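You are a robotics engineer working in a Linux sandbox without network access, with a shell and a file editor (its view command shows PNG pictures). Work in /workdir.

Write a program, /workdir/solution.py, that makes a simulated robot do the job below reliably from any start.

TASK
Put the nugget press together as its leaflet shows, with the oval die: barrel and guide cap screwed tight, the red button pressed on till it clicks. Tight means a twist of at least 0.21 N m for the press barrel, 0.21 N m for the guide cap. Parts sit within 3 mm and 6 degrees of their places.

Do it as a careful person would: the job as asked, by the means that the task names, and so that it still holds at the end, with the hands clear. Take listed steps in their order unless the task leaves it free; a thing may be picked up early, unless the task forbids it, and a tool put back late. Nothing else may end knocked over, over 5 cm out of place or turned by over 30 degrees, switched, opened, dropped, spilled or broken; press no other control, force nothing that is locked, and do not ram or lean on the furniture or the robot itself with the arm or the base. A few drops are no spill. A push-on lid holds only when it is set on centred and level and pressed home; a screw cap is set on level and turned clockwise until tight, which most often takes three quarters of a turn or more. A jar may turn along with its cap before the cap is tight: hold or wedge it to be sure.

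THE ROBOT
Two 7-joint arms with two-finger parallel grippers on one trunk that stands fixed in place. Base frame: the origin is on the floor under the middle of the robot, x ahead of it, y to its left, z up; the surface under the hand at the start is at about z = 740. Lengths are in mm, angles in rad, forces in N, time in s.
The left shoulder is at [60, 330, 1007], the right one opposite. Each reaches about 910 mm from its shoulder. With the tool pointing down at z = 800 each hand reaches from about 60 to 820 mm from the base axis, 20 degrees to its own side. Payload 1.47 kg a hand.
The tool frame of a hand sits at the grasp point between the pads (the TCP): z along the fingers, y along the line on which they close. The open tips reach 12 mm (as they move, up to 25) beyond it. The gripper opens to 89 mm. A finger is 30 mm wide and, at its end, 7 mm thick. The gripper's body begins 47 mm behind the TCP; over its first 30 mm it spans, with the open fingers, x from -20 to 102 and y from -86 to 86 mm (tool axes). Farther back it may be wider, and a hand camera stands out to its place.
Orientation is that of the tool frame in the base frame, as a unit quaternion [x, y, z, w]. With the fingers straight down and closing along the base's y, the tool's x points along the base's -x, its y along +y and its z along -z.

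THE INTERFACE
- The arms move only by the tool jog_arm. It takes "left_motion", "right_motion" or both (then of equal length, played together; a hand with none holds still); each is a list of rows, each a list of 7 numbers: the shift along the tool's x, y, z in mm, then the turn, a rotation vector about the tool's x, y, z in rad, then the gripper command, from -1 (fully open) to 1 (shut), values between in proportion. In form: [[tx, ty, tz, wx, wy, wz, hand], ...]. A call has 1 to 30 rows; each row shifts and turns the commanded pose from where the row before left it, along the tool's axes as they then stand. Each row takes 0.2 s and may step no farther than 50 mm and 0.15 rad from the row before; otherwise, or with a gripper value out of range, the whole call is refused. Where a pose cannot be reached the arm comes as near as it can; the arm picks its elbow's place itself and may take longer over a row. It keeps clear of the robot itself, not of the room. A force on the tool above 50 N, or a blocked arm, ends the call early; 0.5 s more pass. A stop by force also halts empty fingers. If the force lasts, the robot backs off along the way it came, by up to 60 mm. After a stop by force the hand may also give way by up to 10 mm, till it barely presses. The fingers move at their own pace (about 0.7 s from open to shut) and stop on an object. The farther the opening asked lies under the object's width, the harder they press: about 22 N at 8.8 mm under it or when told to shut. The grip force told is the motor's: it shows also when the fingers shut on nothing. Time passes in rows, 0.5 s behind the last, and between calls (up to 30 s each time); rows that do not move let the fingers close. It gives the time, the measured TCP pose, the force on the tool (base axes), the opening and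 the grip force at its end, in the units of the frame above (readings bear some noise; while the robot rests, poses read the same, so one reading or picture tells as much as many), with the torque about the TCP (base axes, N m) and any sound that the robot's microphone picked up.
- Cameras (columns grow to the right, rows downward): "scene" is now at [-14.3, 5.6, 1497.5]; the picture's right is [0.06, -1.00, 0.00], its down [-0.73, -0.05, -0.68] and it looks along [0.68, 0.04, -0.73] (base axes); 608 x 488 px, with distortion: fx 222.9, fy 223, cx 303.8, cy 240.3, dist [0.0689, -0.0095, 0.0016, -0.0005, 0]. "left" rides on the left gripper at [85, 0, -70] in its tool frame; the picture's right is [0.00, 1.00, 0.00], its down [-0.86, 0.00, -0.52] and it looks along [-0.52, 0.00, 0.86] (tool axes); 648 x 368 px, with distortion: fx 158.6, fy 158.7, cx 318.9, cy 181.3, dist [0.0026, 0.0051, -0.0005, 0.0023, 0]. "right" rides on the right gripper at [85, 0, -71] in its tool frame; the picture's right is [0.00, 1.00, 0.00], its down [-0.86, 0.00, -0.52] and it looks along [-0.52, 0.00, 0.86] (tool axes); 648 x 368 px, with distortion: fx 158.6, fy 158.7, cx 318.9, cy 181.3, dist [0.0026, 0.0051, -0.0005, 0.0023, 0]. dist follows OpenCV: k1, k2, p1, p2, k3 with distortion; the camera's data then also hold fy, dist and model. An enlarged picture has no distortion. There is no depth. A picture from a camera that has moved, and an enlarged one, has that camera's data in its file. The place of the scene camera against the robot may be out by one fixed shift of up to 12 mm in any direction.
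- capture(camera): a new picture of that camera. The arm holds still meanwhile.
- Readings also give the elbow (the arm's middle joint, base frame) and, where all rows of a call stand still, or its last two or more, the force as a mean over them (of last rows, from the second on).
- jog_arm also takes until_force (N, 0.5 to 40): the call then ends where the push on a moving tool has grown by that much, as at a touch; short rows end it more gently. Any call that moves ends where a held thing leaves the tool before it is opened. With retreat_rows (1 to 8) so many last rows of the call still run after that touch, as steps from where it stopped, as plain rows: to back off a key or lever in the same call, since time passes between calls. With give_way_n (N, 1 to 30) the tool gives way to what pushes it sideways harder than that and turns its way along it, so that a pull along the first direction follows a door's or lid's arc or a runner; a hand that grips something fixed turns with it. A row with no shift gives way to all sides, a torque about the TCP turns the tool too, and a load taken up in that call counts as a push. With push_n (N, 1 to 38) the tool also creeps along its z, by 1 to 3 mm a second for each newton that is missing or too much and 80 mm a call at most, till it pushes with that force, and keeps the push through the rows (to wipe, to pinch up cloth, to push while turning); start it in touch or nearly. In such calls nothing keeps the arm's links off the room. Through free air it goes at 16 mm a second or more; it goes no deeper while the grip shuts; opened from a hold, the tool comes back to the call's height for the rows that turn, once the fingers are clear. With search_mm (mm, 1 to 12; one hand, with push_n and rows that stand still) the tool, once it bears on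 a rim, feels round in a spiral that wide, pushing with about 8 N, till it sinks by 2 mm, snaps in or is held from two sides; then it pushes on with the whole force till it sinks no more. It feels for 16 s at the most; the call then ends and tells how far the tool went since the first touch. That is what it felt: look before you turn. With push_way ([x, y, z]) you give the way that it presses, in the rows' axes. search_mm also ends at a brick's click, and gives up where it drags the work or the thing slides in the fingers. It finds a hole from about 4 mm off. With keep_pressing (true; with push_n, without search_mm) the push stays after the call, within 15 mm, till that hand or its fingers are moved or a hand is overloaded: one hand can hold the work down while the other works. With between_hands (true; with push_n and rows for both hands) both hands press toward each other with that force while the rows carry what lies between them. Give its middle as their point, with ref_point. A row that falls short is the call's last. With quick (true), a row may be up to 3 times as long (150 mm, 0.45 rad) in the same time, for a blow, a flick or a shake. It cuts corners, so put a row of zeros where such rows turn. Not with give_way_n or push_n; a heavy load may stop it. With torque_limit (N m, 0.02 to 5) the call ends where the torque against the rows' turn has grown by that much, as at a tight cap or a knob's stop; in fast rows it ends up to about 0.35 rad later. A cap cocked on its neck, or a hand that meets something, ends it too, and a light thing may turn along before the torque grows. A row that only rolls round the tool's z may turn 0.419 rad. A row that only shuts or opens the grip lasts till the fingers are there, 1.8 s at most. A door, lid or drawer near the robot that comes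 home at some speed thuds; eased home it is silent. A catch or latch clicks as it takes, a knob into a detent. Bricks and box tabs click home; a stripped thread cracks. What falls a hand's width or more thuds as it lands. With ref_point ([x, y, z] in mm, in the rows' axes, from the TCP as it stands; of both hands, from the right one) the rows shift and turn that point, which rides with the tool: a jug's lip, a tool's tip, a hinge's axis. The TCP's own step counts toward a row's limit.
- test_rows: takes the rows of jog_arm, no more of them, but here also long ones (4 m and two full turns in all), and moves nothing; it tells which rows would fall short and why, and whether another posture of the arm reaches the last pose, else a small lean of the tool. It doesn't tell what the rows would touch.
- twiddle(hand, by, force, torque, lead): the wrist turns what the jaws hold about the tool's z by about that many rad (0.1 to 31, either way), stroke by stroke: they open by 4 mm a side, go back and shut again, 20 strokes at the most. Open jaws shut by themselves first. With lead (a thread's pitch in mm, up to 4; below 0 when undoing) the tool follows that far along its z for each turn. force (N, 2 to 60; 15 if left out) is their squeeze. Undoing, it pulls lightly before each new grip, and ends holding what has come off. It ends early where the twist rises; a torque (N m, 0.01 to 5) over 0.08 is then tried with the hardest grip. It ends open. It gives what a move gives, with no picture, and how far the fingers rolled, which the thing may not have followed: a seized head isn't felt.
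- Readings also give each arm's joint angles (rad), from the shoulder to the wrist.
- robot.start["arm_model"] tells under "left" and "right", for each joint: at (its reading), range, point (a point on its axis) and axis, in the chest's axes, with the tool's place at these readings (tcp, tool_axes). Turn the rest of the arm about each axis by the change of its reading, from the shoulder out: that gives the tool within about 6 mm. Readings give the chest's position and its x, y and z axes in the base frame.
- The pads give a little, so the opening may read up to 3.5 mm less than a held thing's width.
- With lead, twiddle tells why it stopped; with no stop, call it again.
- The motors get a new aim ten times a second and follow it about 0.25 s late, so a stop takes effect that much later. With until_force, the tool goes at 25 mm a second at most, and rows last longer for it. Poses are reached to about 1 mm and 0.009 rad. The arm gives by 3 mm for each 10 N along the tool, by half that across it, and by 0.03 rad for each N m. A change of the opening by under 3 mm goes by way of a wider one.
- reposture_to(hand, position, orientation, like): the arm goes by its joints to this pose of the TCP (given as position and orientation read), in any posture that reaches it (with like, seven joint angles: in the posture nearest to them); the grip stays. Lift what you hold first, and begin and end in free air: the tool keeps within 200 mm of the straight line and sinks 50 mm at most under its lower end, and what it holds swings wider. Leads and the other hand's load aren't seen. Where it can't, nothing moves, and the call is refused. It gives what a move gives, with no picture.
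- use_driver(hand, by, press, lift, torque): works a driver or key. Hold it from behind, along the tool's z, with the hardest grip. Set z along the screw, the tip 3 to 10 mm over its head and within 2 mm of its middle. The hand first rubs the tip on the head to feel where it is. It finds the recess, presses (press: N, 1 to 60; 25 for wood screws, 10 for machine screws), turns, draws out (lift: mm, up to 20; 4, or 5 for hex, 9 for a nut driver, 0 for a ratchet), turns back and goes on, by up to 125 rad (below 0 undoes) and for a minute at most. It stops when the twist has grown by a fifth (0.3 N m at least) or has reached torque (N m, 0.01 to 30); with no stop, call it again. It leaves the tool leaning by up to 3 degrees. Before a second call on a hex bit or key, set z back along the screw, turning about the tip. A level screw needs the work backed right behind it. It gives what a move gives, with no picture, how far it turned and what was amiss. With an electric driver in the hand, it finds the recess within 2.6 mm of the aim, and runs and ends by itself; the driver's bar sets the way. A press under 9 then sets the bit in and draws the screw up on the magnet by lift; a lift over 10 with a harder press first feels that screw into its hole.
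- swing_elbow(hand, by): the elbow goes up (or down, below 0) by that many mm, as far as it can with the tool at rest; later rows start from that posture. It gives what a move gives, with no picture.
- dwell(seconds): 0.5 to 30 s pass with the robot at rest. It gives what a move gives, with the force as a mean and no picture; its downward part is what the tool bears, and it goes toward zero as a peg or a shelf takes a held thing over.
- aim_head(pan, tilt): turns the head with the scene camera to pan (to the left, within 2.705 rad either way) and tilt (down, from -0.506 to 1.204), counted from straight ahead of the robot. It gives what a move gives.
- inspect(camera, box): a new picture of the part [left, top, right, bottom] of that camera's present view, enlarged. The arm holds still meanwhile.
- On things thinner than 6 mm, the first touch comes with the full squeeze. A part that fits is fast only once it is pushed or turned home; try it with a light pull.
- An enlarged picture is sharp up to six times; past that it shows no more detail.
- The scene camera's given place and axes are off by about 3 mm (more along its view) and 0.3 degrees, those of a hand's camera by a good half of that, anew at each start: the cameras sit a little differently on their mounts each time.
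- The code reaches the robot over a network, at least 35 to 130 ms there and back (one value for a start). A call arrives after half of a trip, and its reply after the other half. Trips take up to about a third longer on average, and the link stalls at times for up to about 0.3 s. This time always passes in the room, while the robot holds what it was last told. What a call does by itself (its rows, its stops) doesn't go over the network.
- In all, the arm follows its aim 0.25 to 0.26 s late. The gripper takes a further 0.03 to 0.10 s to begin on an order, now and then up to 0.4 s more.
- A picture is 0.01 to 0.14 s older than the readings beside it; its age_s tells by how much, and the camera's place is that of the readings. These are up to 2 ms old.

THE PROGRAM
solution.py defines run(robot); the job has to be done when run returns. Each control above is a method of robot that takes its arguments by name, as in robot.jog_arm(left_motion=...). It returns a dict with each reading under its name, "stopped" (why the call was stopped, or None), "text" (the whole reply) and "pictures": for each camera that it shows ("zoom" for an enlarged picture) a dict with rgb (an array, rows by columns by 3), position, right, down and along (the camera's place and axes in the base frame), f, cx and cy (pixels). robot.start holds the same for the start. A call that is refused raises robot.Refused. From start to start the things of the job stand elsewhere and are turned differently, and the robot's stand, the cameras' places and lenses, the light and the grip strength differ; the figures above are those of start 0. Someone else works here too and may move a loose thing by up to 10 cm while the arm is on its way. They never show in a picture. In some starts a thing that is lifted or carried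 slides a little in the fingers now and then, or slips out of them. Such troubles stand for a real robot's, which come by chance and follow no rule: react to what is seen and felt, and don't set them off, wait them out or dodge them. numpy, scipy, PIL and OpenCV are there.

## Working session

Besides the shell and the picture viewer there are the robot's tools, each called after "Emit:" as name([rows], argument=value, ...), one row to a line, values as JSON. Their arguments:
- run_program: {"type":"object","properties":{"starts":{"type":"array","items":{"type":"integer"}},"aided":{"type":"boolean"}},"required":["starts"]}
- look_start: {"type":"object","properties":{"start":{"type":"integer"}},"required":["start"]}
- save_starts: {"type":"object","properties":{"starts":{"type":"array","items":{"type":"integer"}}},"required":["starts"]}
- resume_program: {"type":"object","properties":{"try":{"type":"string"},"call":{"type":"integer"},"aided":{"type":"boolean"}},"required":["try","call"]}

Start 0 reads:
clock: 0.0
left_position: [445.4, 126.0, 1018.6]
left_orientation: [0.0, 1.0, 0.0, 0.0]
left_contact_force: [0.3, -0.5, 0.5]
left_wrist_torque: [-0.03, -0.02, 0.03]
left_grip_width: 89.0
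left_grip_force: 0.1
left_joint angles: [0.709, -0.143, -0.209, 2.044, -0.031, 1.237, -2.628]
left_elbow: [75.5, 331.0, 1303.3]
right_position: [425.1, -183.3, 1078.2]
right_orientation: [0.0, 1.0, 0.0, 0.0]
right_contact_force: [0.5, 1.2, 1.1]
right_wrist_torque: [0.0, 0.02, 0.01]
right_grip_width: 88.8
right_grip_force: 0.1
right_joint angles: [1.442, -0.48, -0.829, 2.005, -0.349, 1.48, -2.436]
right_elbow: [84.9, -440.6, 1280.9]
chest position: [0.1, -0.0, 1007.0]
chest axes: [[1.0, 0.0004, 0.0], [-0.0004, 1.0, 0.0], [0.0, 0.0, 1.0]]
head pan, tilt: [0.065, 0.819]
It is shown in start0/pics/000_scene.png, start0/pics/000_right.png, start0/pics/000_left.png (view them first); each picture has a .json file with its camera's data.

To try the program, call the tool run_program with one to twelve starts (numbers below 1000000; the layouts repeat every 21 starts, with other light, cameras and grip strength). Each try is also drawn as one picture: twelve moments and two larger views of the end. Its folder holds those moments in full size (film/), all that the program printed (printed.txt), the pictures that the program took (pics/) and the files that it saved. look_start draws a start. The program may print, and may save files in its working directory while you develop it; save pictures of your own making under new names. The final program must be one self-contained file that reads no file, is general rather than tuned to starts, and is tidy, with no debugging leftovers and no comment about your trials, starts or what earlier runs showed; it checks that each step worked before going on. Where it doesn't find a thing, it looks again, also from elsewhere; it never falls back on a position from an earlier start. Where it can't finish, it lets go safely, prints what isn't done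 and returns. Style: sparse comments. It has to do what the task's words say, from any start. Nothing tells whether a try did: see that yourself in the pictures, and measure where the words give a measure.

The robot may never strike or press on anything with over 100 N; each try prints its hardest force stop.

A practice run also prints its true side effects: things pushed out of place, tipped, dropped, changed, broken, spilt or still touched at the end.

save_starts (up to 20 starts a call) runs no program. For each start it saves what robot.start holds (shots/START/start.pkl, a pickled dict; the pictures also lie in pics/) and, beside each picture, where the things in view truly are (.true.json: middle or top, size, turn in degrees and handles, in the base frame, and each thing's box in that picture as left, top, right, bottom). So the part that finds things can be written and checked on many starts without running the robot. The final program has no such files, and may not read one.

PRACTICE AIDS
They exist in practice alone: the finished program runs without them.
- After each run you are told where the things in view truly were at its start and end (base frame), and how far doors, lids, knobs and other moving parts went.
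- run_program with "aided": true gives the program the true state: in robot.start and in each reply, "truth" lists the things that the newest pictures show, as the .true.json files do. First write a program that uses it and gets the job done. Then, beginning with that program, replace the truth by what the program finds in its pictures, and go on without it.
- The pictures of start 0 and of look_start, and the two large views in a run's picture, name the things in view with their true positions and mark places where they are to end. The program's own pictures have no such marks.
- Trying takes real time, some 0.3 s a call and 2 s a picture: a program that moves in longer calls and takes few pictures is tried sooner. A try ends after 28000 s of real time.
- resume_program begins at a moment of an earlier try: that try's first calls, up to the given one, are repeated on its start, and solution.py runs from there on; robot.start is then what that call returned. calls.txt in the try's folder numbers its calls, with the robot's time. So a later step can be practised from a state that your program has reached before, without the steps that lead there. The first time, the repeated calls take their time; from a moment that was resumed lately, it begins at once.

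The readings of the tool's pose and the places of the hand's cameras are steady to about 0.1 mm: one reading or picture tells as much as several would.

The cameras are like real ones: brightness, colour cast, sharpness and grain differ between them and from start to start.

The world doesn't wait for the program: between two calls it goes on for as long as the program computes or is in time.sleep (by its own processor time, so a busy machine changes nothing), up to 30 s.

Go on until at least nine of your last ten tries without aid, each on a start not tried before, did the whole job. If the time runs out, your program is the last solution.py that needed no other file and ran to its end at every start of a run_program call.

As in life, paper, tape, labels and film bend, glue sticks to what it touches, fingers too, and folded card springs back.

```bash
cd /workdir; ls -laR . | head -50; cat start0/pics/*.json; nproc; free -g
```

```text
.:
total 16
drwxr-xr-x  4 agent agent 4096 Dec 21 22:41 .
drwxr-xr-x 22 root  root  4096 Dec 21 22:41 ..
drwxr-xr-x  2 agent agent 4096 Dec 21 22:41 pics
drwxr-xr-x  3 agent agent 4096 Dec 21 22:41 start0

./pics:
total 8
drwxr-xr-x 2 agent agent 4096 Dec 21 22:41 .
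drwxr-xr-x 4 agent agent 4096 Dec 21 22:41 ..

./start0:
total 12
drwxr-xr-x 3 agent agent 4096 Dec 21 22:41 .
drwxr-xr-x 4 agent agent 4096 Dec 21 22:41 ..
drwxr-xr-x 2 agent agent 4096 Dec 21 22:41 pics

./start0/pics:
total 1028
drwxr-xr-x 2 agent agent   4096 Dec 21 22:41 .
drwxr-xr-x 3 agent agent   4096 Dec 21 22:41 ..
-rw-r--r-- 1 agent agent    265 Jan  1  1970 000_left.json
-rw-r--r-- 1 agent agent 318034 Jan  1  1970 000_left.png
-rw-r--r-- 1 agent agent    272 Jan  1  1970 000_right.json
-rw-r--r-- 1 agent agent 333906 Jan  1  1970 000_right.png
-rw-r--r-- 1 agent agent    273 Jan  1  1970 000_scene.json
-rw-r--r-- 1 agent agent 376249 Jan  1  1970 000_scene.png
{"position": [360.5, 127.2, 1088.8], "right": [-0.0011, 1.0, -0.0], "down": [0.856, 0.0008, 0.517], "along": [0.517, 0.0006, -0.856], "f": 158.6, "cx": 318.9, "cy": 181.3, "fy": 158.7, "dist": [0.0026, 0.0051, -0.0005, 0.0023, 0], "model": "radial", "age_s": 0.106}{"position": [339.0, -183.3, 1148.2], "right": [-0.0007, 1.0, 0.0001], "down": [0.8556, 0.0005, 0.5176], "along": [0.5176, 0.0004, -0.8556], "f": 158.6, "cx": 318.9, "cy": 181.3, "fy": 158.7, "dist": [0.0026, 0.0051, -0.0005, 0.0023, 0], "model": "radial", "age_s": 0.109}{"position": [-14.3, 5.6, 1497.5], "right": [0.0642, -0.9979, 0.0], "down": [-0.7291, -0.0469, -0.6828], "along": [0.6814, 0.0439, -0.7306], "f": 222.9, "cx": 303.8, "cy": 240.3, "fy": 223.0, "dist": [0.0689, -0.0095, 0.0016, -0.0005, 0], "model": "radial", "age_s": 0.105}2
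               total        used        free      shared  buff/cache   available
Mem:               3           0           3           0           0           3
Swap:              0           0           0
```

View /workdir/start0/pics/000_scene.png

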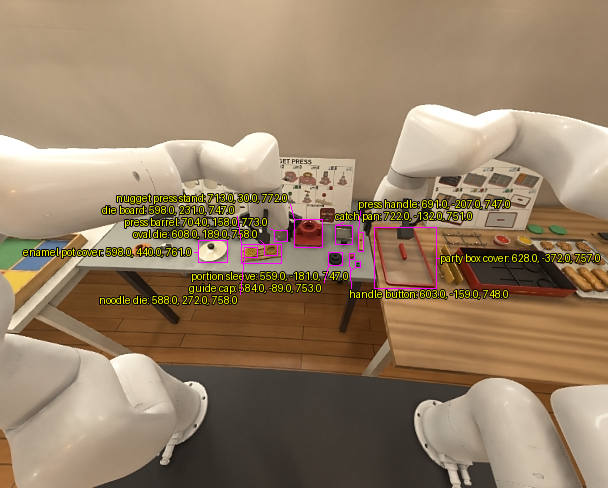

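View /workdir/start0/pics/000_left.png

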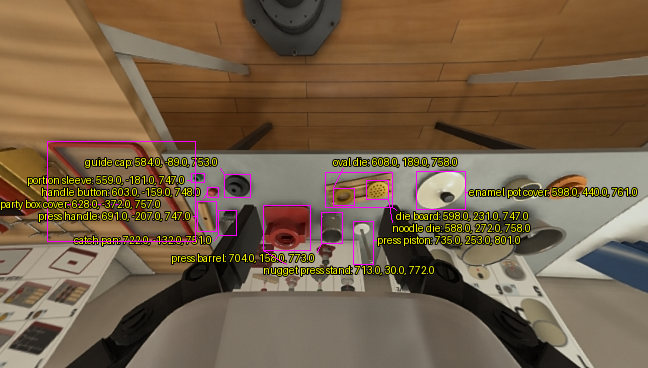

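View /workdir/start0/pics/000_right.png

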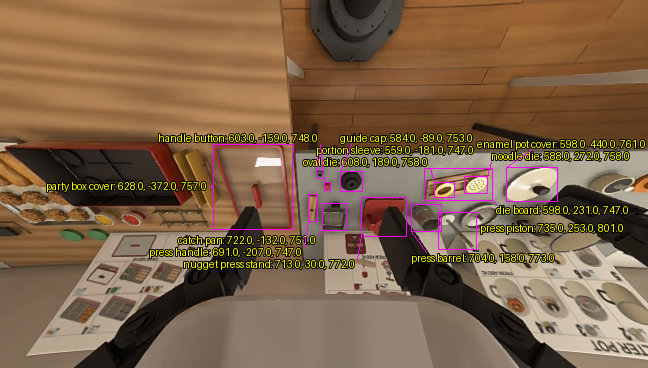

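Emit:
save_starts(starts=[0,1,2,3,4,5,6,7,8,9,10,11,12,13,14,15,16,17,18,19])

```text
shots/0: start.pkl, pics/000_scene.true.json, pics/000_right.true.json, pics/000_left.true.json
shots/1: start.pkl, pics/000_scene.true.json, pics/000_right.true.json, pics/000_left.true.json
shots/2: start.pkl, pics/000_scene.true.json, pics/000_right.true.json, pics/000_left.true.json
shots/3: start.pkl, pics/000_scene.true.json, pics/000_right.true.json, pics/000_left.true.json
shots/4: start.pkl, pics/000_scene.true.json, pics/000_right.true.json, pics/000_left.true.json
shots/5: start.pkl, pics/000_scene.true.json, pics/000_right.true.json, pics/000_left.true.json
shots/6: start.pkl, pics/000_scene.true.json, pics/000_right.true.json, pics/000_left.true.json
shots/7: start.pkl, pics/000_scene.true.json, pics/000_right.true.json, pics/000_left.true.json
shots/8: start.pkl, pics/000_scene.true.json, pics/000_right.true.json, pics/000_left.true.json
shots/9: start.pkl, pics/000_scene.true.json, pics/000_right.true.json, pics/000_left.true.json
shots/10: start.pkl, pics/000_scene.true.json, pics/000_right.true.json, pics/000_left.true.json
shots/11: start.pkl, pics/000_scene.true.json, pics/000_right.true.json, pics/000_left.true.json
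shots/12: start.pkl, pics/000_scene.true.json, pics/000_right.true.json, pics/000_left.true.json
shots/13: start.pkl, pics/000_scene.true.json, pics/000_right.true.json, pics/000_left.true.json
shots/14: start.pkl, pics/000_scene.true.json, pics/000_right.true.json, pics/000_left.true.json
shots/15: start.pkl, pics/000_scene.true.json, pics/000_right.true.json, pics/000_left.true.json
shots/16: start.pkl, pics/000_scene.true.json, pics/000_right.true.json, pics/000_left.true.json
shots/17: start.pkl, pics/000_scene.true.json, pics/000_right.true.json, pics/000_left.true.json
shots/18: start.pkl, pics/000_scene.true.json, pics/000_right.true.json, pics/000_left.true.json
shots/19: start.pkl, pics/000_scene.true.json, pics/000_right.true.json, pics/000_left.true.json
```

```bash
cd /workdir; ls -R shots | head -30; cat shots/0/pics/*scene*.true.json; python3 -c "
import pickle
d=pickle.load(open('shots/0/start.pkl','rb'))
for k,v in d.items():
    if k!='pictures': print(k,':',v)
print({k:{a:(b.shape if hasattr(b,'shape') else b) for a,b in v.items()} for k,v in d['pictures'].items()})
"; python3 -c "import sys,cv2,scipy,numpy;print(sys.version,cv2.__version__,scipy.__version__,numpy.__version__)"; pip list 2>/dev/null
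```

```text
shots:
0
1
10
11
12
13
14
15
16
17
18
19
2
3
4
5
6
7
8
9

shots/0:
pics
start.pkl

shots/0/pics:
000_left.json
000_left.png
000_left.true.json
{"time_s": 0.0, "things": [{"name": "catch pan", "centre": [722.0, -132.0, 751.0], "size": [76.0, 111.0, 23.0], "yaw": -93.0, "tilt": 0, "foot_top_z": [740.0, 763.0], "box": [335, 225, 352, 244]}, {"name": "oval die", "centre": [608.0, 189.0, 758.0], "size": [53.0, 53.0, 6.0], "yaw": -57.0, "tilt": 0, "foot_top_z": [755.0, 761.0], "box": [264, 244, 277, 255]}, {"name": "press piston", "centre": [735.0, 253.0, 801.0], "size": [48.0, 48.0, 122.0], "yaw": -86.0, "tilt": 0, "foot_top_z": [740.0, 862.0]}, {"name": "portion sleeve", "centre": [559.0, -181.0, 747.0], "size": [19.0, 18.0, 14.0], "yaw": 176.0, "tilt": 0, "foot_top_z": [740.0, 754.0], "box": [355, 261, 360, 267]}, {"name": "press handle", "centre": [691.0, -207.0, 747.0], "size": [108.0, 22.0, 14.0], "yaw": -6.0, "tilt": 0, "foot_top_z": [740.0, 754.0], "box": [358, 232, 363, 251]}, {"name": "press barrel", "centre": [704.0, 158.0, 773.0], "size": [59.0, 59.0, 66.0], "yaw": -88.0, "tilt": 0, "foot_top_z": [740.0, 806.0], "box": [274, 230, 287, 241]}, {"name": "guide cap", "centre": [584.0, -89.0, 753.0], "size": [63.0, 63.0, 26.0], "yaw": 85.0, "tilt": 0, "foot_top_z": [740.0, 766.0], "box": [328, 252, 342, 265]}, {"name": "handle button", "centre": [603.0, -159.0, 748.0], "size": [21.0, 21.0, 16.0], "yaw": 33.0, "tilt": 0, "foot_top_z": [740.0, 756.0], "box": [349, 253, 354, 259]}, {"name": "die board", "centre": [598.0, 231.0, 747.0], "size": [170.0, 72.0, 15.0], "yaw": -77.0, "tilt": 0, "foot_top_z": [740.0, 755.0], "box": [241, 244, 281, 263]}, {"name": "noodle die", "centre": [588.0, 272.0, 758.0], "size": [53.0, 53.0, 6.0], "yaw": -77.0, "tilt": 0, "foot_top_z":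 [755.0, 761.0], "box": [244, 247, 257, 257]}, {"name": "nugget press stand", "centre": [713.0, 30.0, 772.0], "size": [130.0, 130.0, 64.0], "yaw": -90.0, "tilt": 0, "foot_top_z": [740.0, 804.0], "box": [294, 219, 322, 247]}, {"name": "party box cover", "centre": [628.0, -372.0, 757.0], "size": [313.0, 183.0, 34.0], "yaw": 0.0, "tilt": 0, "foot_top_z": [740.0, 774.0], "handles": [[628.0, -372.0, 764.0]], "box": [374, 227, 436, 288]}, {"name": "enamel pot cover", "centre": [598.0, 440.0, 761.0], "size": [116.0, 116.0, 42.0], "yaw": -90.0, "tilt": 0, "foot_top_z": [740.0, 782.0], "box": [198, 240, 227, 262]}]}stopped : None
text : clock: 0.0
left_position: [445.4, 126.0, 1018.6]
left_orientation: [0.0, 1.0, 0.0, 0.0]
left_contact_force: [0.3, -0.5, 0.5]
left_wrist_torque: [-0.03, -0.02, 0.03]
left_grip_width: 89.0
left_grip_force: 0.1
left_joint angles: [0.709, -0.143, -0.209, 2.044, -0.031, 1.237, -2.628]
left_elbow: [75.5, 331.0, 1303.3]
right_position: [425.1, -183.3, 1078.2]
right_orientation: [0.0, 1.0, 0.0, 0.0]
right_contact_force: [0.5, 1.2, 1.1]
right_wrist_torque: [0.0, 0.02, 0.01]
right_grip_width: 88.8
right_grip_force: 0.1
right_joint angles: [1.442, -0.48, -0.829, 2.005, -0.349, 1.48, -2.436]
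right_elbow: [84.9, -440.6, 1280.9]
chest position: [0.1, -0.0, 1007.0]
chest axes: [[1.0, 0.0004, 0.0], [-0.0004, 1.0, 0.0], [0.0, 0.0, 1.0]]
head pan, tilt: [0.065, 0.819]
clock : 0.0
left_position : [445.4, 126.0, 1018.6]
left_orientation : [0.0, 1.0, 0.0, 0.0]
left_contact_force : [0.3, -0.5, 0.5]
left_wrist_torque : [-0.03, -0.02, 0.03]
left_grip_width : 89.0
left_grip_force : 0.1
left_joint angles : [0.709, -0.143, -0.209, 2.044, -0.031, 1.237, -2.628]
left_elbow : [75.5, 331.0, 1303.3]
right_position : [425.1, -183.3, 1078.2]
right_orientation : [0.0, 1.0, 0.0, 0.0]
right_contact_force : [0.5, 1.2, 1.1]
right_wrist_torque : [0.0, 0.02, 0.01]
right_grip_width : 88.8
right_grip_force : 0.1
right_joint angles : [1.442, -0.48, -0.829, 2.005, -0.349, 1.48, -2.436]
right_elbow : [84.9, -440.6, 1280.9]
chest position : [0.1, -0.0, 1007.0]
chest axes : [[1.0, 0.0004, 0.0], [-0.0004, 1.0, 0.0], [0.0, 0.0, 1.0]]
head pan, tilt : [0.065, 0.819]
arm_model : {'left': {'at': [0.70948, -0.14312, -0.20857, 2.04448, -0.03142, 1.23744, -2.62794], 'range': [[-3.05433, 3.05433], [-2.02458, 2.05949], [-3.05433, 3.05433], [-0.05236, 3.15905], [-3.05433, 3.05433], [-1.65806, 3.10669], [-3.05433, 3.05433]], 'point': [[60.0, 330.0, 0.0], [60.0, 330.0, 0.0], [28.3, 357.2, 290.0], [73.9, 332.4, 297.3], [379.2, 163.1, 258.5], [379.2, 163.1, 258.5], [445.4, 125.8, 161.5]], 'axis': [[0.0, 0.0, -1.0], [0.6514, 0.7587, 0.0], [0.1083, -0.0929, -0.9898], [0.4818, 0.8758, -0.0296], [-0.8232, 0.4639, 0.3272], [0.4909, 0.8712, 0.0], [0.0, 0.0, 1.0]], 'slides': [False, False, False, False, False, False, False], 'tcp': [445.4, 125.8, 11.7], 'tool_axes': [[-1.0, -0.0005, 0.0], [-0.0005, 1.0, 0.0], [0.0, 0.0, -1.0]]}, 'right': {'at': [1.44251, -0.48014, -0.82921, 2.00469, -0.34976, 1.48039, -2.43578], 'range':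 [[-3.05433, 3.05433], [-2.02458, 2.05949], [-3.05433, 3.05433], [-0.05236, 3.15905], [-3.05433, 3.05433], [-1.65806, 3.10669], [-3.05433, 3.05433]], 'point': [[60.0, -330.0, 0.0], [60.0, -330.0, 0.0], [42.7, -464.2, 259.9], [85.1, -438.0, 276.3], [366.9, -232.7, 318.0], [366.9, -232.7, 318.0], [424.8, -183.4, 221.1]], 'axis': [[0.0, 0.0, 1.0], [-0.9918, 0.128, 0.0], [-0.0591, -0.4581, 0.8869], [-0.5861, 0.7351, 0.3406], [0.758, 0.646, -0.0898], [-0.6487, 0.7611, -0.0007], [0.0009, -0.0002, -1.0]], 'slides': [False, False, False, False, False, False, False], 'tcp': [425.0, -183.4, 71.3], 'tool_axes': [[-1.0, 0.0, -0.0009], [0.0, 1.0, -0.0002], [0.0009, -0.0002, -1.0]]}}
{'scene': {'position': (3,), 'right': (3,), 'down': (3,), 'along': (3,), 'f': 222.9, 'cx': 303.8, 'cy': 240.3, 'fy': 223.0, 'dist': (5,), 'model': 'radial', 'age_s': 0.105, 'rgb': (488, 608, 3)}, 'right': {'position': (3,), 'right': (3,), 'down': (3,), 'along': (3,), 'f': 158.6, 'cx': 318.9, 'cy': 181.3, 'fy': 158.7, 'dist': (5,), 'model': 'radial', 'age_s': 0.109, 'rgb': (368, 648, 3)}, 'left': {'position': (3,), 'right': (3,), 'down': (3,), 'along': (3,), 'f': 158.6, 'cx': 318.9, 'cy': 181.3, 'fy': 158.7, 'dist': (5,), 'model': 'radial', 'age_s': 0.106, 'rgb': (368, 648, 3)}}
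3.13.15 (main, Aug  5 2026, 12:25:43) [GCC 15.3.0] 4.12.0 1.16.1 2.3.5
```

```bash
cd /workdir; cat > tr.py <<'E'
import json,glob,pickle
for s in range(20):
    T={}
    for f in glob.glob(f'shots/{s}/pics/*.true.json'):
        for t in json.load(open(f))['things']: T[t['name']]=t
    d=pickle.load(open(f'shots/{s}/start.pkl','rb'))
    print('==',s,d['left_position'],d['right_position'],d['chest position'],d['head pan, tilt'])
    for n in sorted(T):
        t=T[n]; print('   ',n.ljust(22),t['centre'],t['size'],t['yaw'],t['tilt'],t['foot_top_z'])
E
python3 tr.py | head -150
```

```text
== 0 [445.4, 126.0, 1018.6] [425.1, -183.3, 1078.2] [0.1, -0.0, 1007.0] [0.065, 0.819]
    catch pan              [722.0, -132.0, 751.0] [76.0, 111.0, 23.0] -93.0 0 [740.0, 763.0]
    die board              [598.0, 231.0, 747.0] [170.0, 72.0, 15.0] -77.0 0 [740.0, 755.0]
    enamel pot cover       [598.0, 440.0, 761.0] [116.0, 116.0, 42.0] -90.0 0 [740.0, 782.0]
    guide cap              [584.0, -89.0, 753.0] [63.0, 63.0, 26.0] 85.0 0 [740.0, 766.0]
    handle button          [603.0, -159.0, 748.0] [21.0, 21.0, 16.0] 33.0 0 [740.0, 756.0]
    noodle die             [588.0, 272.0, 758.0] [53.0, 53.0, 6.0] -77.0 0 [755.0, 761.0]
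    nugget press stand     [713.0, 30.0, 772.0] [130.0, 130.0, 64.0] -90.0 0 [740.0, 804.0]
    oval die               [608.0, 189.0, 758.0] [53.0, 53.0, 6.0] -57.0 0 [755.0, 761.0]
    party box cover        [628.0, -372.0, 757.0] [313.0, 183.0, 34.0] 0.0 0 [740.0, 774.0]
    portion sleeve         [559.0, -181.0, 747.0] [19.0, 18.0, 14.0] 176.0 0 [740.0, 754.0]
    press barrel           [704.0, 158.0, 773.0] [59.0, 59.0, 66.0] -88.0 0 [740.0, 806.0]
    press handle           [691.0, -207.0, 747.0] [108.0, 22.0, 14.0] -6.0 0 [740.0, 754.0]
    press piston           [735.0, 253.0, 801.0] [48.0, 48.0, 122.0] -86.0 0 [740.0, 862.0]
== 1 [490.5, 88.2, 1092.4] [408.0, -218.4, 1079.1] [-0.0, -0.1, 1006.9] [-0.157, 0.841]
    catch pan              [707.0, -238.0, 751.0] [76.0, 111.0, 23.0] -103.0 0 [740.0, 763.0]
    die board              [570.0, 94.0, 747.0] [170.0, 72.0, 15.0] -95.0 0 [740.0, 755.0]
    enamel pot cover       [598.0, 340.0, 761.0] [116.0, 116.0, 42.0] -90.0 0 [740.0, 782.0]
    guide cap              [555.0, -185.0, 753.0] [63.0, 63.0, 26.0] -105.0 0 [740.0, 766.0]
    handle button          [711.0, -328.0, 748.0] [21.0, 21.0, 16.0] 69.0 0 [740.0, 756.0]
    noodle die             [573.0, 137.0, 758.0] [53.0, 53.0, 6.0] -95.0 0 [755.0, 761.0]
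    nugget press stand     [713.0, -70.0, 772.0] [130.0, 130.0, 64.0] -90.0 0 [740.0, 804.0]
    oval die               [566.0, 51.0, 758.0] [53.0, 53.0, 6.0] -75.0 0 [755.0, 761.0]
    portion sleeve         [535.0, -34.0, 747.0] [19.0, 18.0, 14.0] -129.0 0 [740.0, 754.0]
    press barrel           [688.0, 49.0, 773.0] [59.0, 59.0, 66.0] 33.0 0 [740.0, 806.0]
    press handle           [571.0, -277.0, 747.0] [108.0, 22.0, 14.0] -21.0 0 [740.0, 754.0]
    press piston           [709.0, 159.0, 801.0] [48.0, 48.0, 122.0] -83.0 0 [740.0, 862.0]
== 2 [442.9, 133.9, 1018.5] [412.6, -209.7, 1074.5] [0.1, -0.2, 1007.0] [-0.014, 0.86]
    catch pan              [727.0, -127.0, 751.0] [76.0, 111.0, 23.0] -97.0 0 [740.0, 763.0]
    die board              [561.0, 181.0, 747.0] [170.0, 72.0, 15.0] -94.0 0 [740.0, 755.0]
    enamel pot cover       [598.0, 440.0, 761.0] [116.0, 116.0, 42.0] -90.0 0 [740.0, 782.0]
    guide cap              [577.0, 14.0, 753.0] [63.0, 63.0, 26.0] -110.0 0 [740.0, 766.0]
    handle button          [637.0, -132.0, 748.0] [21.0, 21.0, 16.0] -70.0 0 [740.0, 756.0]
    noodle die             [564.0, 224.0, 758.0] [53.0, 53.0, 6.0] -94.0 0 [755.0, 761.0]
    nugget press stand     [713.0, 30.0, 772.0] [130.0, 130.0, 64.0] -90.0 0 [740.0, 804.0]
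    oval die               [558.0, 139.0, 758.0] [53.0, 53.0, 6.0] -74.0 0 [755.0, 761.0]
    party box cover        [628.0, -372.0, 757.0] [313.0, 183.0, 34.0] 0.0 0 [740.0, 774.0]
    portion sleeve         [559.0, -132.0, 747.0] [19.0, 18.0, 14.0] 103.0 0 [740.0, 754.0]
    press barrel           [727.0, 156.0, 773.0] [59.0, 59.0, 66.0] -81.0 0 [740.0, 806.0]
    press handle           [725.0, -212.0, 747.0] [108.0, 22.0, 14.0] -4.0 0 [740.0, 754.0]
    press piston           [711.0, 241.0, 801.0] [48.0, 48.0, 122.0] 15.0 0 [740.0, 862.0]
== 3 [415.6, 203.9, 1080.7] [405.2, -223.8, 1055.5] [0.0, -0.0, 1007.1] [0.045, 0.833]
    catch pan              [720.0, -112.0, 751.0] [76.0, 111.0, 23.0] -86.0 0 [740.0, 763.0]
    die board              [593.0, 206.0, 747.0] [170.0, 72.0, 15.0] -106.0 0 [740.0, 755.0]
    enamel pot cover       [598.0, 440.0, 761.0] [116.0, 116.0, 42.0] -90.0 0 [740.0, 782.0]
    gold divider           [568.0, -507.0, 768.0] [4.0, 169.0, 44.0] -90.0 0 [746.0, 790.0]
    guide cap              [581.0, -19.0, 753.0] [63.0, 63.0, 26.0] -125.0 0 [740.0, 766.0]
    handle button          [599.0, 67.0, 748.0] [21.0, 21.0, 16.0] -178.0 0 [740.0, 756.0]
    noodle die             [605.0, 247.0, 758.0] [53.0, 53.0, 6.0] -106.0 0 [755.0, 761.0]
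    oval die               [582.0, 164.0, 758.0] [53.0, 53.0, 6.0] -86.0 0 [755.0, 761.0]
    party box cover        [628.0, -372.0, 757.0] [313.0, 183.0, 34.0] 0.0 0 [740.0, 774.0]
    portion sleeve         [721.0, -189.0, 747.0] [19.0, 18.0, 14.0] -1.0 0 [740.0, 754.0]
    press barrel           [729.0, 156.0, 773.0] [59.0, 59.0, 66.0] -115.0 0 [740.0, 806.0]
    press handle           [581.0, -235.0, 747.0] [108.0, 22.0, 14.0] -168.0 0 [740.0, 754.0]
    press piston           [736.0, 255.0, 801.0] [48.0, 48.0, 122.0] -113.0 0 [740.0, 862.0]
== 4 [388.8, 47.0, 1084.9] [418.9, -327.3, 1073.8] [-0.0, -0.0, 1007.0] [-0.166, 0.658]
    catch pan              [721.0, -213.0, 751.0] [76.0, 111.0, 23.0] -92.0 0 [740.0, 763.0]
    die board              [581.0, 77.0, 747.0] [170.0, 72.0, 15.0] -79.0 0 [740.0, 755.0]
    gold divider           [568.0, -607.0, 768.0] [4.0, 169.0, 44.0] -90.0 0 [746.0, 790.0]
    guide cap              [597.0, -221.0, 753.0] [63.0, 63.0, 26.0] -102.0 0 [740.0, 766.0]
    handle button          [525.0, -265.0, 748.0] [21.0, 21.0, 16.0] 50.0 0 [740.0, 756.0]
    noodle die             [573.0, 119.0, 758.0] [53.0, 53.0, 6.0] -79.0 0 [755.0, 761.0]
    oval die               [589.0, 35.0, 758.0] [53.0, 53.0, 6.0] -59.0 0 [755.0, 761.0]
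    party box cover        [628.0, -472.0, 757.0] [313.0, 183.0, 34.0] 0.0 0 [740.0, 774.0]
    portion sleeve         [613.0, -323.0, 747.0] [19.0, 18.0, 14.0] 81.0 0 [740.0, 754.0]
    press barrel           [552.0, -83.0, 773.0] [59.0, 59.0, 66.0] -96.0 0 [740.0, 806.0]
    press handle           [777.0, -307.0, 747.0] [108.0, 22.0, 14.0] 1.0 0 [740.0, 754.0]
    press piston           [696.0, 60.0, 801.0] [48.0, 48.0, 122.0] -80.0 0 [740.0, 862.0]
== 5 [391.3, 247.1, 1094.6] [377.1, -105.3, 1070.1] [0.1, -0.2, 1006.9] [0.237, 0.841]
    catch pan              [701.0, 2.0, 751.0] [76.0, 111.0, 23.0] -85.0 0 [740.0, 763.0]
    die board              [572.0, 263.0, 747.0] [170.0, 72.0, 15.0] -94.0 0 [740.0, 755.0]
    guide cap              [589.0, 6.0, 753.0] [63.0, 63.0, 26.0] 76.0 0 [740.0, 766.0]
    handle button          [597.0, 102.0, 748.0] [21.0, 21.0, 16.0] -17.0 0 [740.0, 756.0]
    noodle die             [575.0, 306.0, 758.0] [53.0, 53.0, 6.0] -94.0 0 [755.0, 761.0]
    oval die               [569.0, 220.0, 758.0] [53.0, 53.0, 6.0] -74.0 0 [755.0, 761.0]
    party box cover        [628.0, -272.0, 757.0] [313.0, 183.0, 34.0] 0.0 0 [740.0, 774.0]
    portion sleeve         [516.0, -8.0, 747.0] [19.0, 18.0, 14.0] 55.0 0 [740.0, 754.0]
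    press barrel           [699.0, 255.0, 773.0] [59.0, 59.0, 66.0] 26.0 0 [740.0, 806.0]
    press handle           [655.0, -73.0, 747.0] [108.0, 22.0, 14.0] 6.0 0 [740.0, 754.0]
    press piston           [676.0, 353.0, 801.0] [48.0, 48.0, 122.0] -34.0 0 [740.0, 862.0]
== 6 [357.0, 161.0, 1100.3] [362.2, -148.9, 1087.8] [-0.1, 0.1, 1006.9] [0.031, 0.836]
    catch pan              [669.0, -102.0, 751.0] [76.0, 111.0, 23.0] -91.0 0 [740.0, 763.0]
    die board              [598.0, 232.0, 747.0] [170.0, 72.0, 15.0] -97.0 0 [740.0, 755.0]
    guide cap              [525.0, -3.0, 753.0] [63.0, 63.0, 26.0] 159.0 0 [740.0, 766.0]
    handle button          [757.0, -131.0, 748.0] [21.0, 21.0, 16.0] -54.0 0 [740.0, 756.0]
    noodle die             [603.0, 274.0, 758.0] [53.0, 53.0, 6.0] -97.0 0 [755.0, 761.0]
    oval die               [593.0, 189.0, 758.0] [53.0, 53.0, 6.0] -77.0 0 [755.0, 761.0]
    portion sleeve         [608.0, 117.0, 747.0] [19.0, 18.0, 14.0] -167.0 0 [740.0, 754.0]
    press barrel           [734.0, 161.0, 773.0] [59.0, 59.0, 66.0] 78.0 0 [740.0, 806.0]
    press handle           [736.0, -231.0, 747.0] [108.0, 22.0, 14.0] 168.0 0 [740.0, 754.0]
    press piston           [708.0, 250.0, 801.0] [48.0, 48.0, 122.0] 151.0 0 [740.0, 862.0]
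== 7 [466.2, 223.9, 1032.4] [435.2, -157.6, 1047.3] [0.1, 0.1, 1007.0] [0.091, 0.89]
    catch pan              [708.0, -64.0, 751.0] [76.0, 111.0, 23.0] -93.0 0 [740.0, 763.0]
    die board              [585.0, 274.0, 747.0] [170.0, 72.0, 15.0] -69.0 0 [740.0, 755.0]
    enamel pot cover       [598.0, 490.0, 761.0] [116.0, 116.0, 42.0] -90.0 0 [740.0, 782.0]
    gauze strainer         [726.0, 412.0, 752.0] [116.0, 116.0, 24.0] -90.0 0 [740.0, 764.0]
    gold divider           [568.0, -457.0, 768.0] [4.0, 169.0, 44.0] -90.0 0 [746.0, 790.0]
    guide cap              [554.0, -42.0, 753.0] [63.0, 63.0, 26.0] -96.0 0 [740.0, 766.0]
    handle button          [620.0, -91.0, 748.0] [21.0, 21.0, 16.0] 77.0 0 [740.0, 756.0]
    noodle die             [570.0, 314.0, 758.0] [53.0, 53.0, 6.0] -69.0 0 [755.0, 761.0]
    nugget press stand     [713.0, 80.0, 772.0] [130.0, 130.0, 64.0] -90.0 0 [740.0, 804.0]
    oval die               [601.0, 234.0, 758.0] [53.0, 53.0, 6.0] -49.0 0 [755.0, 761.0]
    party box cover        [628.0, -322.0, 757.0] [313.0, 183.0, 34.0] 0.0 0 [740.0, 774.0]
    portion sleeve         [556.0, -107.0, 747.0] [19.0, 18.0, 14.0] -110.0 0 [740.0, 754.0]
    press barrel           [581.0, 75.0, 773.0] [59.0, 59.0, 66.0] -81.0 0 [740.0, 806.0]
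    press handle           [734.0, -171.0, 747.0] [108.0, 22.0, 14.0] -36.0 0 [740.0, 754.0]
    press piston           [706.0, 265.0, 801.0] [48.0, 48.0, 122.0] -118.0 0 [740.0, 862.0]
== 8 [380.0, 94.3, 1075.0] [437.2, -252.3, 1016.6] [0.2, 0.1, 1007.0] [-0.33, 0.667]
    catch pan              [691.0, -203.0, 751.0] [76.0, 111.0, 23.0] -104.0 0 [740.0, 763.0]
    die board              [583.0, 75.0, 747.0] [170.0, 72.0, 15.0] -98.0 0 [740.0, 755.0]
    guide cap              [567.0, -88.0, 753.0] [63.0, 63.0, 26.0] 160.0 0 [740.0, 766.0]
    handle button          [586.0, -156.0, 748.0] [21.0, 21.0, 16.0] -9.0 0 [740.0, 756.0]
    noodle die             [589.0, 118.0, 758.0] [53.0, 53.0, 6.0] -98.0 0 [755.0, 761.0]
    nugget press stand     [713.0, -70.0, 772.0] [130.0, 130.0, 64.0] -90.0 0 [740.0, 804.0]
    oval die               [577.0, 33.0, 758.0] [53.0, 53.0, 6.0] -78.0 0 [755.0, 761.0]
    party box cover        [628.0, -472.0, 757.0] [313.0, 183.0, 34.0] 0.0 0 [740.0, 774.0]
    portion sleeve         [636.0, -303.0, 747.0] [19.0, 18.0, 14.0] 111.0 0 [740.0, 754.0]
    press barrel           [742.0, 61.0, 773.0] [59.0, 59.0, 66.0] 108.0 0 [740.0, 806.0]
    press handle           [720.0, -308.0, 747.0] [108.0, 22.0, 14.0] -6.0 0 [740.0, 754.0]
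    press piston           [734.0, 143.0, 801.0] [48.0, 48.0, 122.0] -171.0 0 [740.0, 862.0]
== 9 [461.5, 654.2, 991.8] [409.1, -216.4, 1088.8] [-0.1, -0.0, 1007.1] [0.209, 0.983]
    catch pan              [685.0, -130.0, 751.0] [76.0, 111.0, 23.0] -68.0 0 [740.0, 763.0]
    charcoal cartridge     [588.0, 630.0, 761.0] [54.0, 54.0, 42.0] -90.0 0 [740.0, 782.0]
    enamel pot cover       [598.0, 440.0, 761.0] [116.0, 116.0, 42.0] -90.0 0 [740.0, 782.0]
    filter bowl            [723.0, 697.0, 772.0] [116.0, 116.0, 65.0] -90.0 0 [740.0, 805.0]
    guide cap              [544.0, -158.0, 753.0] [63.0, 63.0, 26.0] -96.0 0 [740.0, 766.0]
    handle button          [590.0, -75.0, 748.0] [21.0, 21.0, 16.0] 100.0 0 [740.0, 756.0]
    oil filter pot         [723.0, 525.0, 790.0] [154.0, 113.0, 100.0] -90.0 0 [740.0, 840.0]
    oval die               [598.0, 137.0, 758.0] [53.0, 53.0, 6.0] -70.0 0 [755.0, 761.0]
    party box cover        [628.0, -372.0, 757.0] [313.0, 183.0, 34.0] 0.0 0 [740.0, 774.0]
    portion sleeve         [546.0, 39.0, 747.0] [19.0, 18.0, 14.0] 1.0 0 [740.0, 754.0]
    press barrel           [715.0, 157.0, 773.0] [59.0, 59.0, 66.0] 0.0 0 [740.0, 806.0]
    press handle           [638.0, -231.0, 747.0] [108.0, 22.0, 14.0] -170.0 0 [740.0, 754.0]
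    press piston           [721.0, 251.0, 801.0] [48.0, 48.0, 122.0] -75.0 0 [740.0, 862.0]
== 10 [444.3, 129.9, 1036.3] [365.0, -141.5, 1092.8] [-0.1, -0.0, 1007.0] [0.091, 0.82]
    catch pan              [683.0, -111.0, 751.0] [76.0, 111.0, 23.0] -76.0 0 [740.0, 763.0]
    die board              [592.0, 172.0, 747.0] [170.0, 72.0, 15.0] -90.0 0 [740.0, 755.0]
    enamel pot cover       [598.0, 440.0, 761.0] [116.0, 116.0, 42.0] -90.0 0 [740.0, 782.0]
    guide cap              [565.0, -89.0, 753.0] [63.0, 63.0, 26.0] -106.0 0 [740.0, 766.0]
    handle button          [815.0, -231.0, 748.0] [21.0, 21.0, 16.0] -177.0 0 [740.0, 756.0]
    noodle die             [592.0, 215.0, 758.0] [53.0, 53.0, 6.0] -90.0 0 [755.0, 761.0]
    nugget press stand     [713.0, 30.0, 772.0] [130.0, 130.0, 64.0] -90.0 0 [740.0, 804.0]
    oval die               [593.0, 129.0, 758.0] [53.0, 53.0, 6.0] -70.0 0 [755.0, 761.0]
    portion sleeve         [543.0, -20.0, 747.0] [19.0, 18.0, 14.0] 150.0 0 [740.0, 754.0]
    press barrel           [688.0, 171.0, 773.0] [59.0, 59.0, 66.0] -95.0 0 [740.0, 806.0]
    press handle           [694.0, -196.0, 747.0] [108.0, 22.0, 14.0] 4.0 0 [740.0, 754.0]
    press piston           [758.0, 252.0, 801.0] [48.0, 48.0, 122.0] -105.0 0 [740.0, 862.0]
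== 11 [378.5, 100.9, 1066.1] [401.1, -230.8, 1064.8] [-0.2, -0.1, 1006.9] [0.037, 0.82]
    catch pan              [723.0, -107.0, 751.0] [76.0, 111.0, 23.0] -81.0 0 [740.0, 763.0]
    die board              [590.0, 204.0, 747.0] [170.0, 72.0, 15.0] -76.0 0 [740.0, 755.0]Traceback (most recent call last):
  File "/workdir/tr.py", line 9, in <module>
    t=T[n]; print('   ',n.ljust(22),t['centre'],t['size'],t['yaw'],t['tilt'],t['foot_top_z'])
            ~~~~~^^^^^^^^^^^^^^^^^^^^^^^^^^^^^^^^^^^^^^^^^^^^^^^^^^^^^^^^^^^^^^^^^^^^^^^^^^^^
BrokenPipeError: [Errno 32] Broken pipe
```

```bash
cd /workdir; cat > solution.py <<'E'
import numpy as np
def run(robot):
    r=robot.inspect(camera='scene',box=[255,145,365,235])
    print(r['text'])
    r=robot.inspect(camera='scene',box=[235,200,375,280])
    r=robot.inspect(camera='left',box=[185,160,300,260])
    r=robot.inspect(camera='left',box=[290,160,405,260])
    r=robot.inspect(camera='right',box=[300,220,420,300])
    print({k:v for k,v in r['pictures']['zoom'].items() if k!='rgb'}, r['pictures']['zoom']['rgb'].shape)
E
```

```text
(no output)
```

Emit:
run_program(starts=[0], aided=true)

```text
start 0: the program ran to its end; ended at 0 s after 5 calls; force stops 0; side effects: none; picture: runs/002_start0/film.png
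truly, at the start (base frame, mm): catch pan middle [722.0, -132.0, 751.0], turned -93.0 degrees; oval die middle [608.0, 189.0, 758.0], turned -57.0 degrees; press piston middle [735.0, 253.0, 801.0], turned -86.0 degrees; portion sleeve middle [559.0, -181.0, 747.0], turned 176.0 degrees; press handle middle [691.0, -207.0, 747.0], turned -6.0 degrees; press barrel middle [704.0, 158.0, 773.0], turned -88.0 degrees; guide cap middle [584.0, -89.0, 753.0], turned 85.0 degrees; handle button middle [603.0, -159.0, 748.0], turned 33.0 degrees; die board middle [598.0, 231.0, 747.0], turned -77.0 degrees; noodle die middle [588.0, 272.0, 758.0], turned -77.0 degrees; nugget press stand middle [713.0, 30.0, 772.0], turned -90.0 degrees; party box cover middle [628.0, -372.0, 757.0], turned 0.0 degrees; enamel pot cover middle [598.0, 440.0, 761.0], turned -90.0 degrees
truly, at the end (base frame, mm): catch pan middle [722.0, -132.0, 751.0], turned -93.0 degrees; oval die middle [608.0, 189.0, 758.0], turned -57.0 degrees; press piston middle [735.0, 253.0, 801.0], turned -86.0 degrees; portion sleeve middle [559.0, -181.0, 747.0], turned 176.0 degrees; press handle middle [691.0, -207.0, 747.0], turned -6.0 degrees; press barrel middle [704.0, 158.0, 773.0], turned -88.0 degrees; guide cap middle [584.0, -89.0, 753.0], turned 85.0 degrees; handle button middle [603.0, -159.0, 748.0], turned 33.0 degrees; die board middle [598.0, 231.0, 747.0], turned -77.0 degrees; noodle die middle [588.0, 272.0, 758.0], turned -77.0 degrees; nugget press stand middle [713.0, 30.0, 772.0], turned -90.0 degrees; party box cover middle [628.0, -372.0, 757.0], turned 0.0 degrees; enamel pot cover middle [598.0, 440.0, 761.0], turned -90.0 degrees
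5.47 times; it has an f, cx and cy of its own
{'position': array([ 338.9, -183.4, 1148.1]), 'right': array([-4.e-04,  1.e+00, -1.e-04]), 'down': array([8.556e-01, 4.000e-04, 5.176e-01]), 'along': array([ 5.176e-01,  1.000e-04, -8.556e-01]), 'f': 738.8, 'cx': 134.5, 'cy': -179.6, 'age_s': 0.1} (372, 648, 3)
```

```bash
cd /workdir; ls -R runs/002_start0; cat runs/002_start0/calls.txt; cat runs/002_start0/printed.txt
```

```text
runs/002_start0:
calls.txt
film
film.png
pics
printed.txt
solution.py

runs/002_start0/film:
00_0s.png
01_0s.png
02_0s.png
03_0s.png
04_0s.png
05_0s.png
06_0s.png
07_0s.png
08_0s.png
09_0s.png
10_0s.png
11_0s.png

runs/002_start0/pics:
000_left.json
000_left.png
000_right.json
000_right.png
000_scene.json
000_scene.png
001_zoom.json
001_zoom.png
002_zoom.json
002_zoom.png
003_zoom.json
003_zoom.png
004_zoom.json
004_zoom.png
005_zoom.json
005_zoom.png
1 0.1 s inspect
2 0.2 s inspect
3 0.3 s inspect
4 0.3 s inspect
5 0.4 s inspect
5.47 times; it has an f, cx and cy of its own
{'position': array([ 338.9, -183.4, 1148.1]), 'right': array([-4.e-04,  1.e+00, -1.e-04]), 'down': array([8.556e-01, 4.000e-04, 5.176e-01]), 'along': array([ 5.176e-01,  1.000e-04, -8.556e-01]), 'f': 738.8, 'cx': 134.5, 'cy': -179.6, 'age_s': 0.1} (372, 648, 3)
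```

View /workdir/runs/002_start0/film.png

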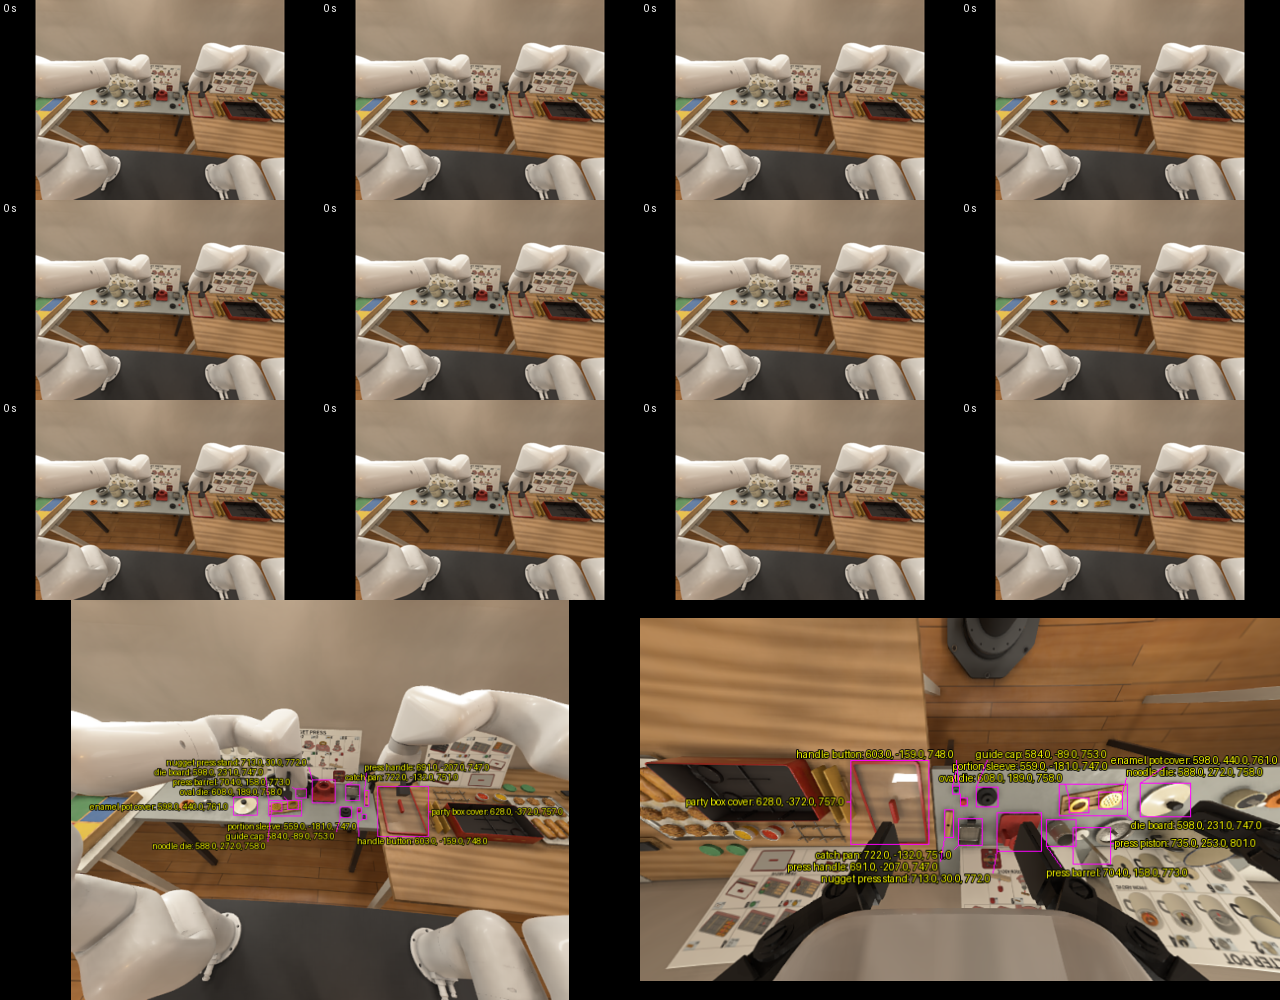

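View /workdir/runs/002_start0/pics/001_zoom.png

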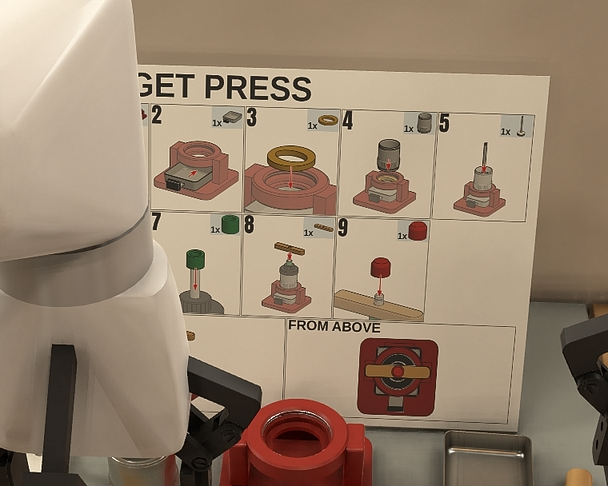

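View /workdir/runs/002_start0/pics/002_zoom.png

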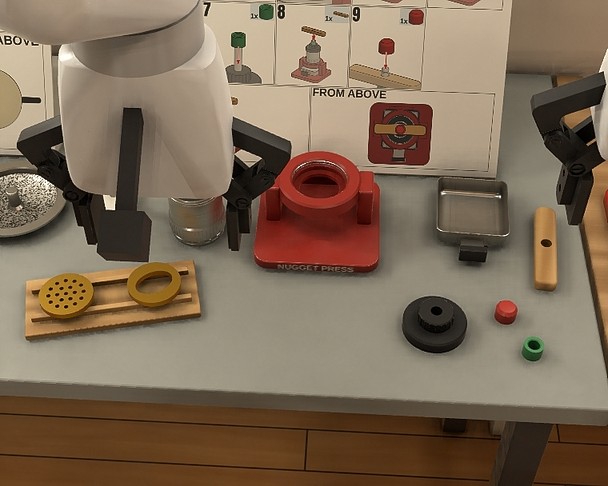

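View /workdir/runs/002_start0/pics/003_zoom.png

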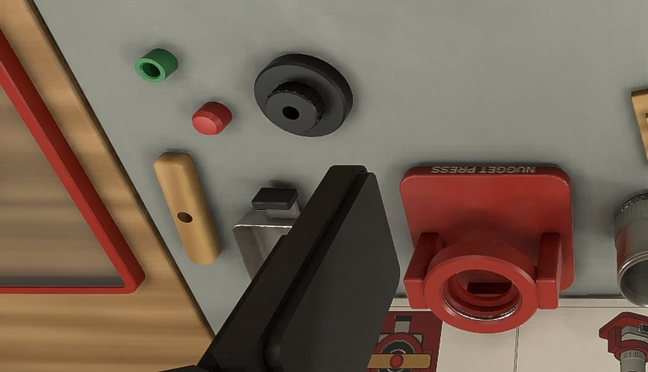

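View /workdir/runs/002_start0/pics/004_zoom.png

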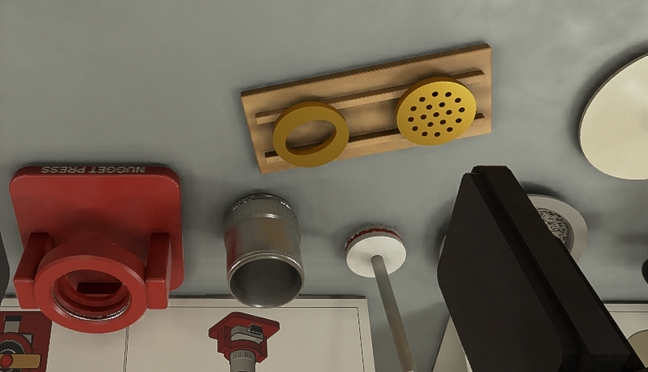

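```bash
mkdir -p /workdir/dev; cd /workdir; cat > dev/lib0.py <<'E'
import numpy as np, cv2, pickle
from scipy.spatial.transform import Rotation as Rot
np.set_printoptions(precision=2,suppress=True,linewidth=160)
DOWN=np.diag([-1.,1,-1])
def Rz(a): return Rot.from_euler('z',a,degrees=True).as_matrix()
def Ry(a): return Rot.from_euler('y',a,degrees=True).as_matrix()
def Rx(a): return Rot.from_euler('x',a,degrees=True).as_matrix()
def project(pic,P):
    d=np.atleast_2d(P)-pic['position']
    x,y,z=d@pic['right'],d@pic['down'],d@pic['along']
    x,y=x/z,y/z
    if pic.get('dist') is not None:
        k1,k2,p1,p2,k3=pic['dist']; r2=x*x+y*y; s=1+k1*r2+k2*r2**2+k3*r2**3
        x,y=x*s+2*p1*x*y+p2*(r2+2*x*x),y*s+p1*(r2+2*y*y)+2*p2*x*y
    return np.stack([pic['cx']+pic['f']*x,pic['cy']+pic.get('fy',pic['f'])*y],-1)
class Bot:
    def __init__(s,robot):
        s.r=robot; s.last=robot.start
        s.grip={'left':-1.,'right':-1.}
    def pose(s,h):
        return np.array(s.last[h+'_position'],float),Rot.from_quat(s.last[h+'_orientation']).as_matrix()
    def call(s,name,**kw):
        r=getattr(s.r,name)(**kw)
        if 'left_position' in r: s.last=r
        return r
    def rows(s,h,p,R,step=40,rot=0.14,start=None,n=None):
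        p0,R0=start or s.pose(h)
        w=Rot.from_matrix(R0.T@R).as_rotvec(); d=np.array(p,float)-p0
        n=n or max(1,int(np.ceil(max(np.linalg.norm(d)/step,np.linalg.norm(w)/rot))))
        out=[]
        for i in range(n):
            Ri=R0@Rot.from_rotvec(w*i/n).as_matrix()
            out.append([*map(float,Ri.T@d/n),*map(float,w/n),s.grip[h]])
        return out
    def go(s,h,p,R=None,step=40,rot=0.14,**kw):
        if R is None: R=s.pose(h)[1]
        rows=s.rows(h,p,R,step,rot)
        for i in range(0,len(rows),30):
            r=s.call('jog_arm',**{h+'_motion':rows[i:i+30]},**kw)
            if r['stopped']: break
        q,Q=s.pose(h)
        print('go',h,np.array(p,float),'->',q,'rot err %.3f'%np.linalg.norm(Rot.from_matrix(Q.T@R).as_rotvec()),'F',r[h+'_contact_force'],'T',r[h+'_wrist_torque'],'w',r[h+'_grip_width'],r['stopped'])
        return r
    def width(s,h,w,n=1):
        s.grip[h]=float(np.clip(1-2*w/89,-1,1))
        r=s.call('jog_arm',**{h+'_motion':[[0,0,0,0,0,0,s.grip[h]]]*n})
        print('width',h,w,'->',r[h+'_grip_width'],r[h+'_grip_force'],'F',r[h+'_contact_force'],'T',r[h+'_wrist_torque'],r[h+'_position'])
        return r
    def cam(s,h):
        return s.r.capture(camera=h)['pictures'][h]
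    def zoom(s,h,P,rad,pic=None):
        pic=pic or s.cam(h)
        uv=project(pic,P)[0]; d=(np.array(P)-pic['position'])@pic['along']
        H,W=pic['rgb'].shape[:2]
        b=rad*pic['f']/d; a=b*W/H
        box=[max(0,uv[0]-a),max(0,uv[1]-b),min(W,uv[0]+a),min(H,uv[1]+b)]
        return s.r.inspect(camera=h,box=[int(v) for v in box])['pictures']['zoom']
E
cat > dev/t1.py <<'E'
def run(robot):
    b=Bot(robot)
    r=b.go('left',[420,330,1050],DOWN)
    print(r['text']); print(r.keys(), r['pictures'].keys())
    robot.inspect(camera='scene',box=[258,150,360,232])
    r=b.go('right',[450,-330,1050],DOWN)
    b.go('left',[640,75,930],Ry(-30)@DOWN)
    b.width('left',89)
    pic=b.cam('left')
    for y in (170,60,-50):
        for z in (960,880,800):
            b.zoom('left',[880+(z-800)*.3,y,z],55,pic)
E
cat dev/lib0.py dev/t1.py > solution.py
```

```text
(no output)
```

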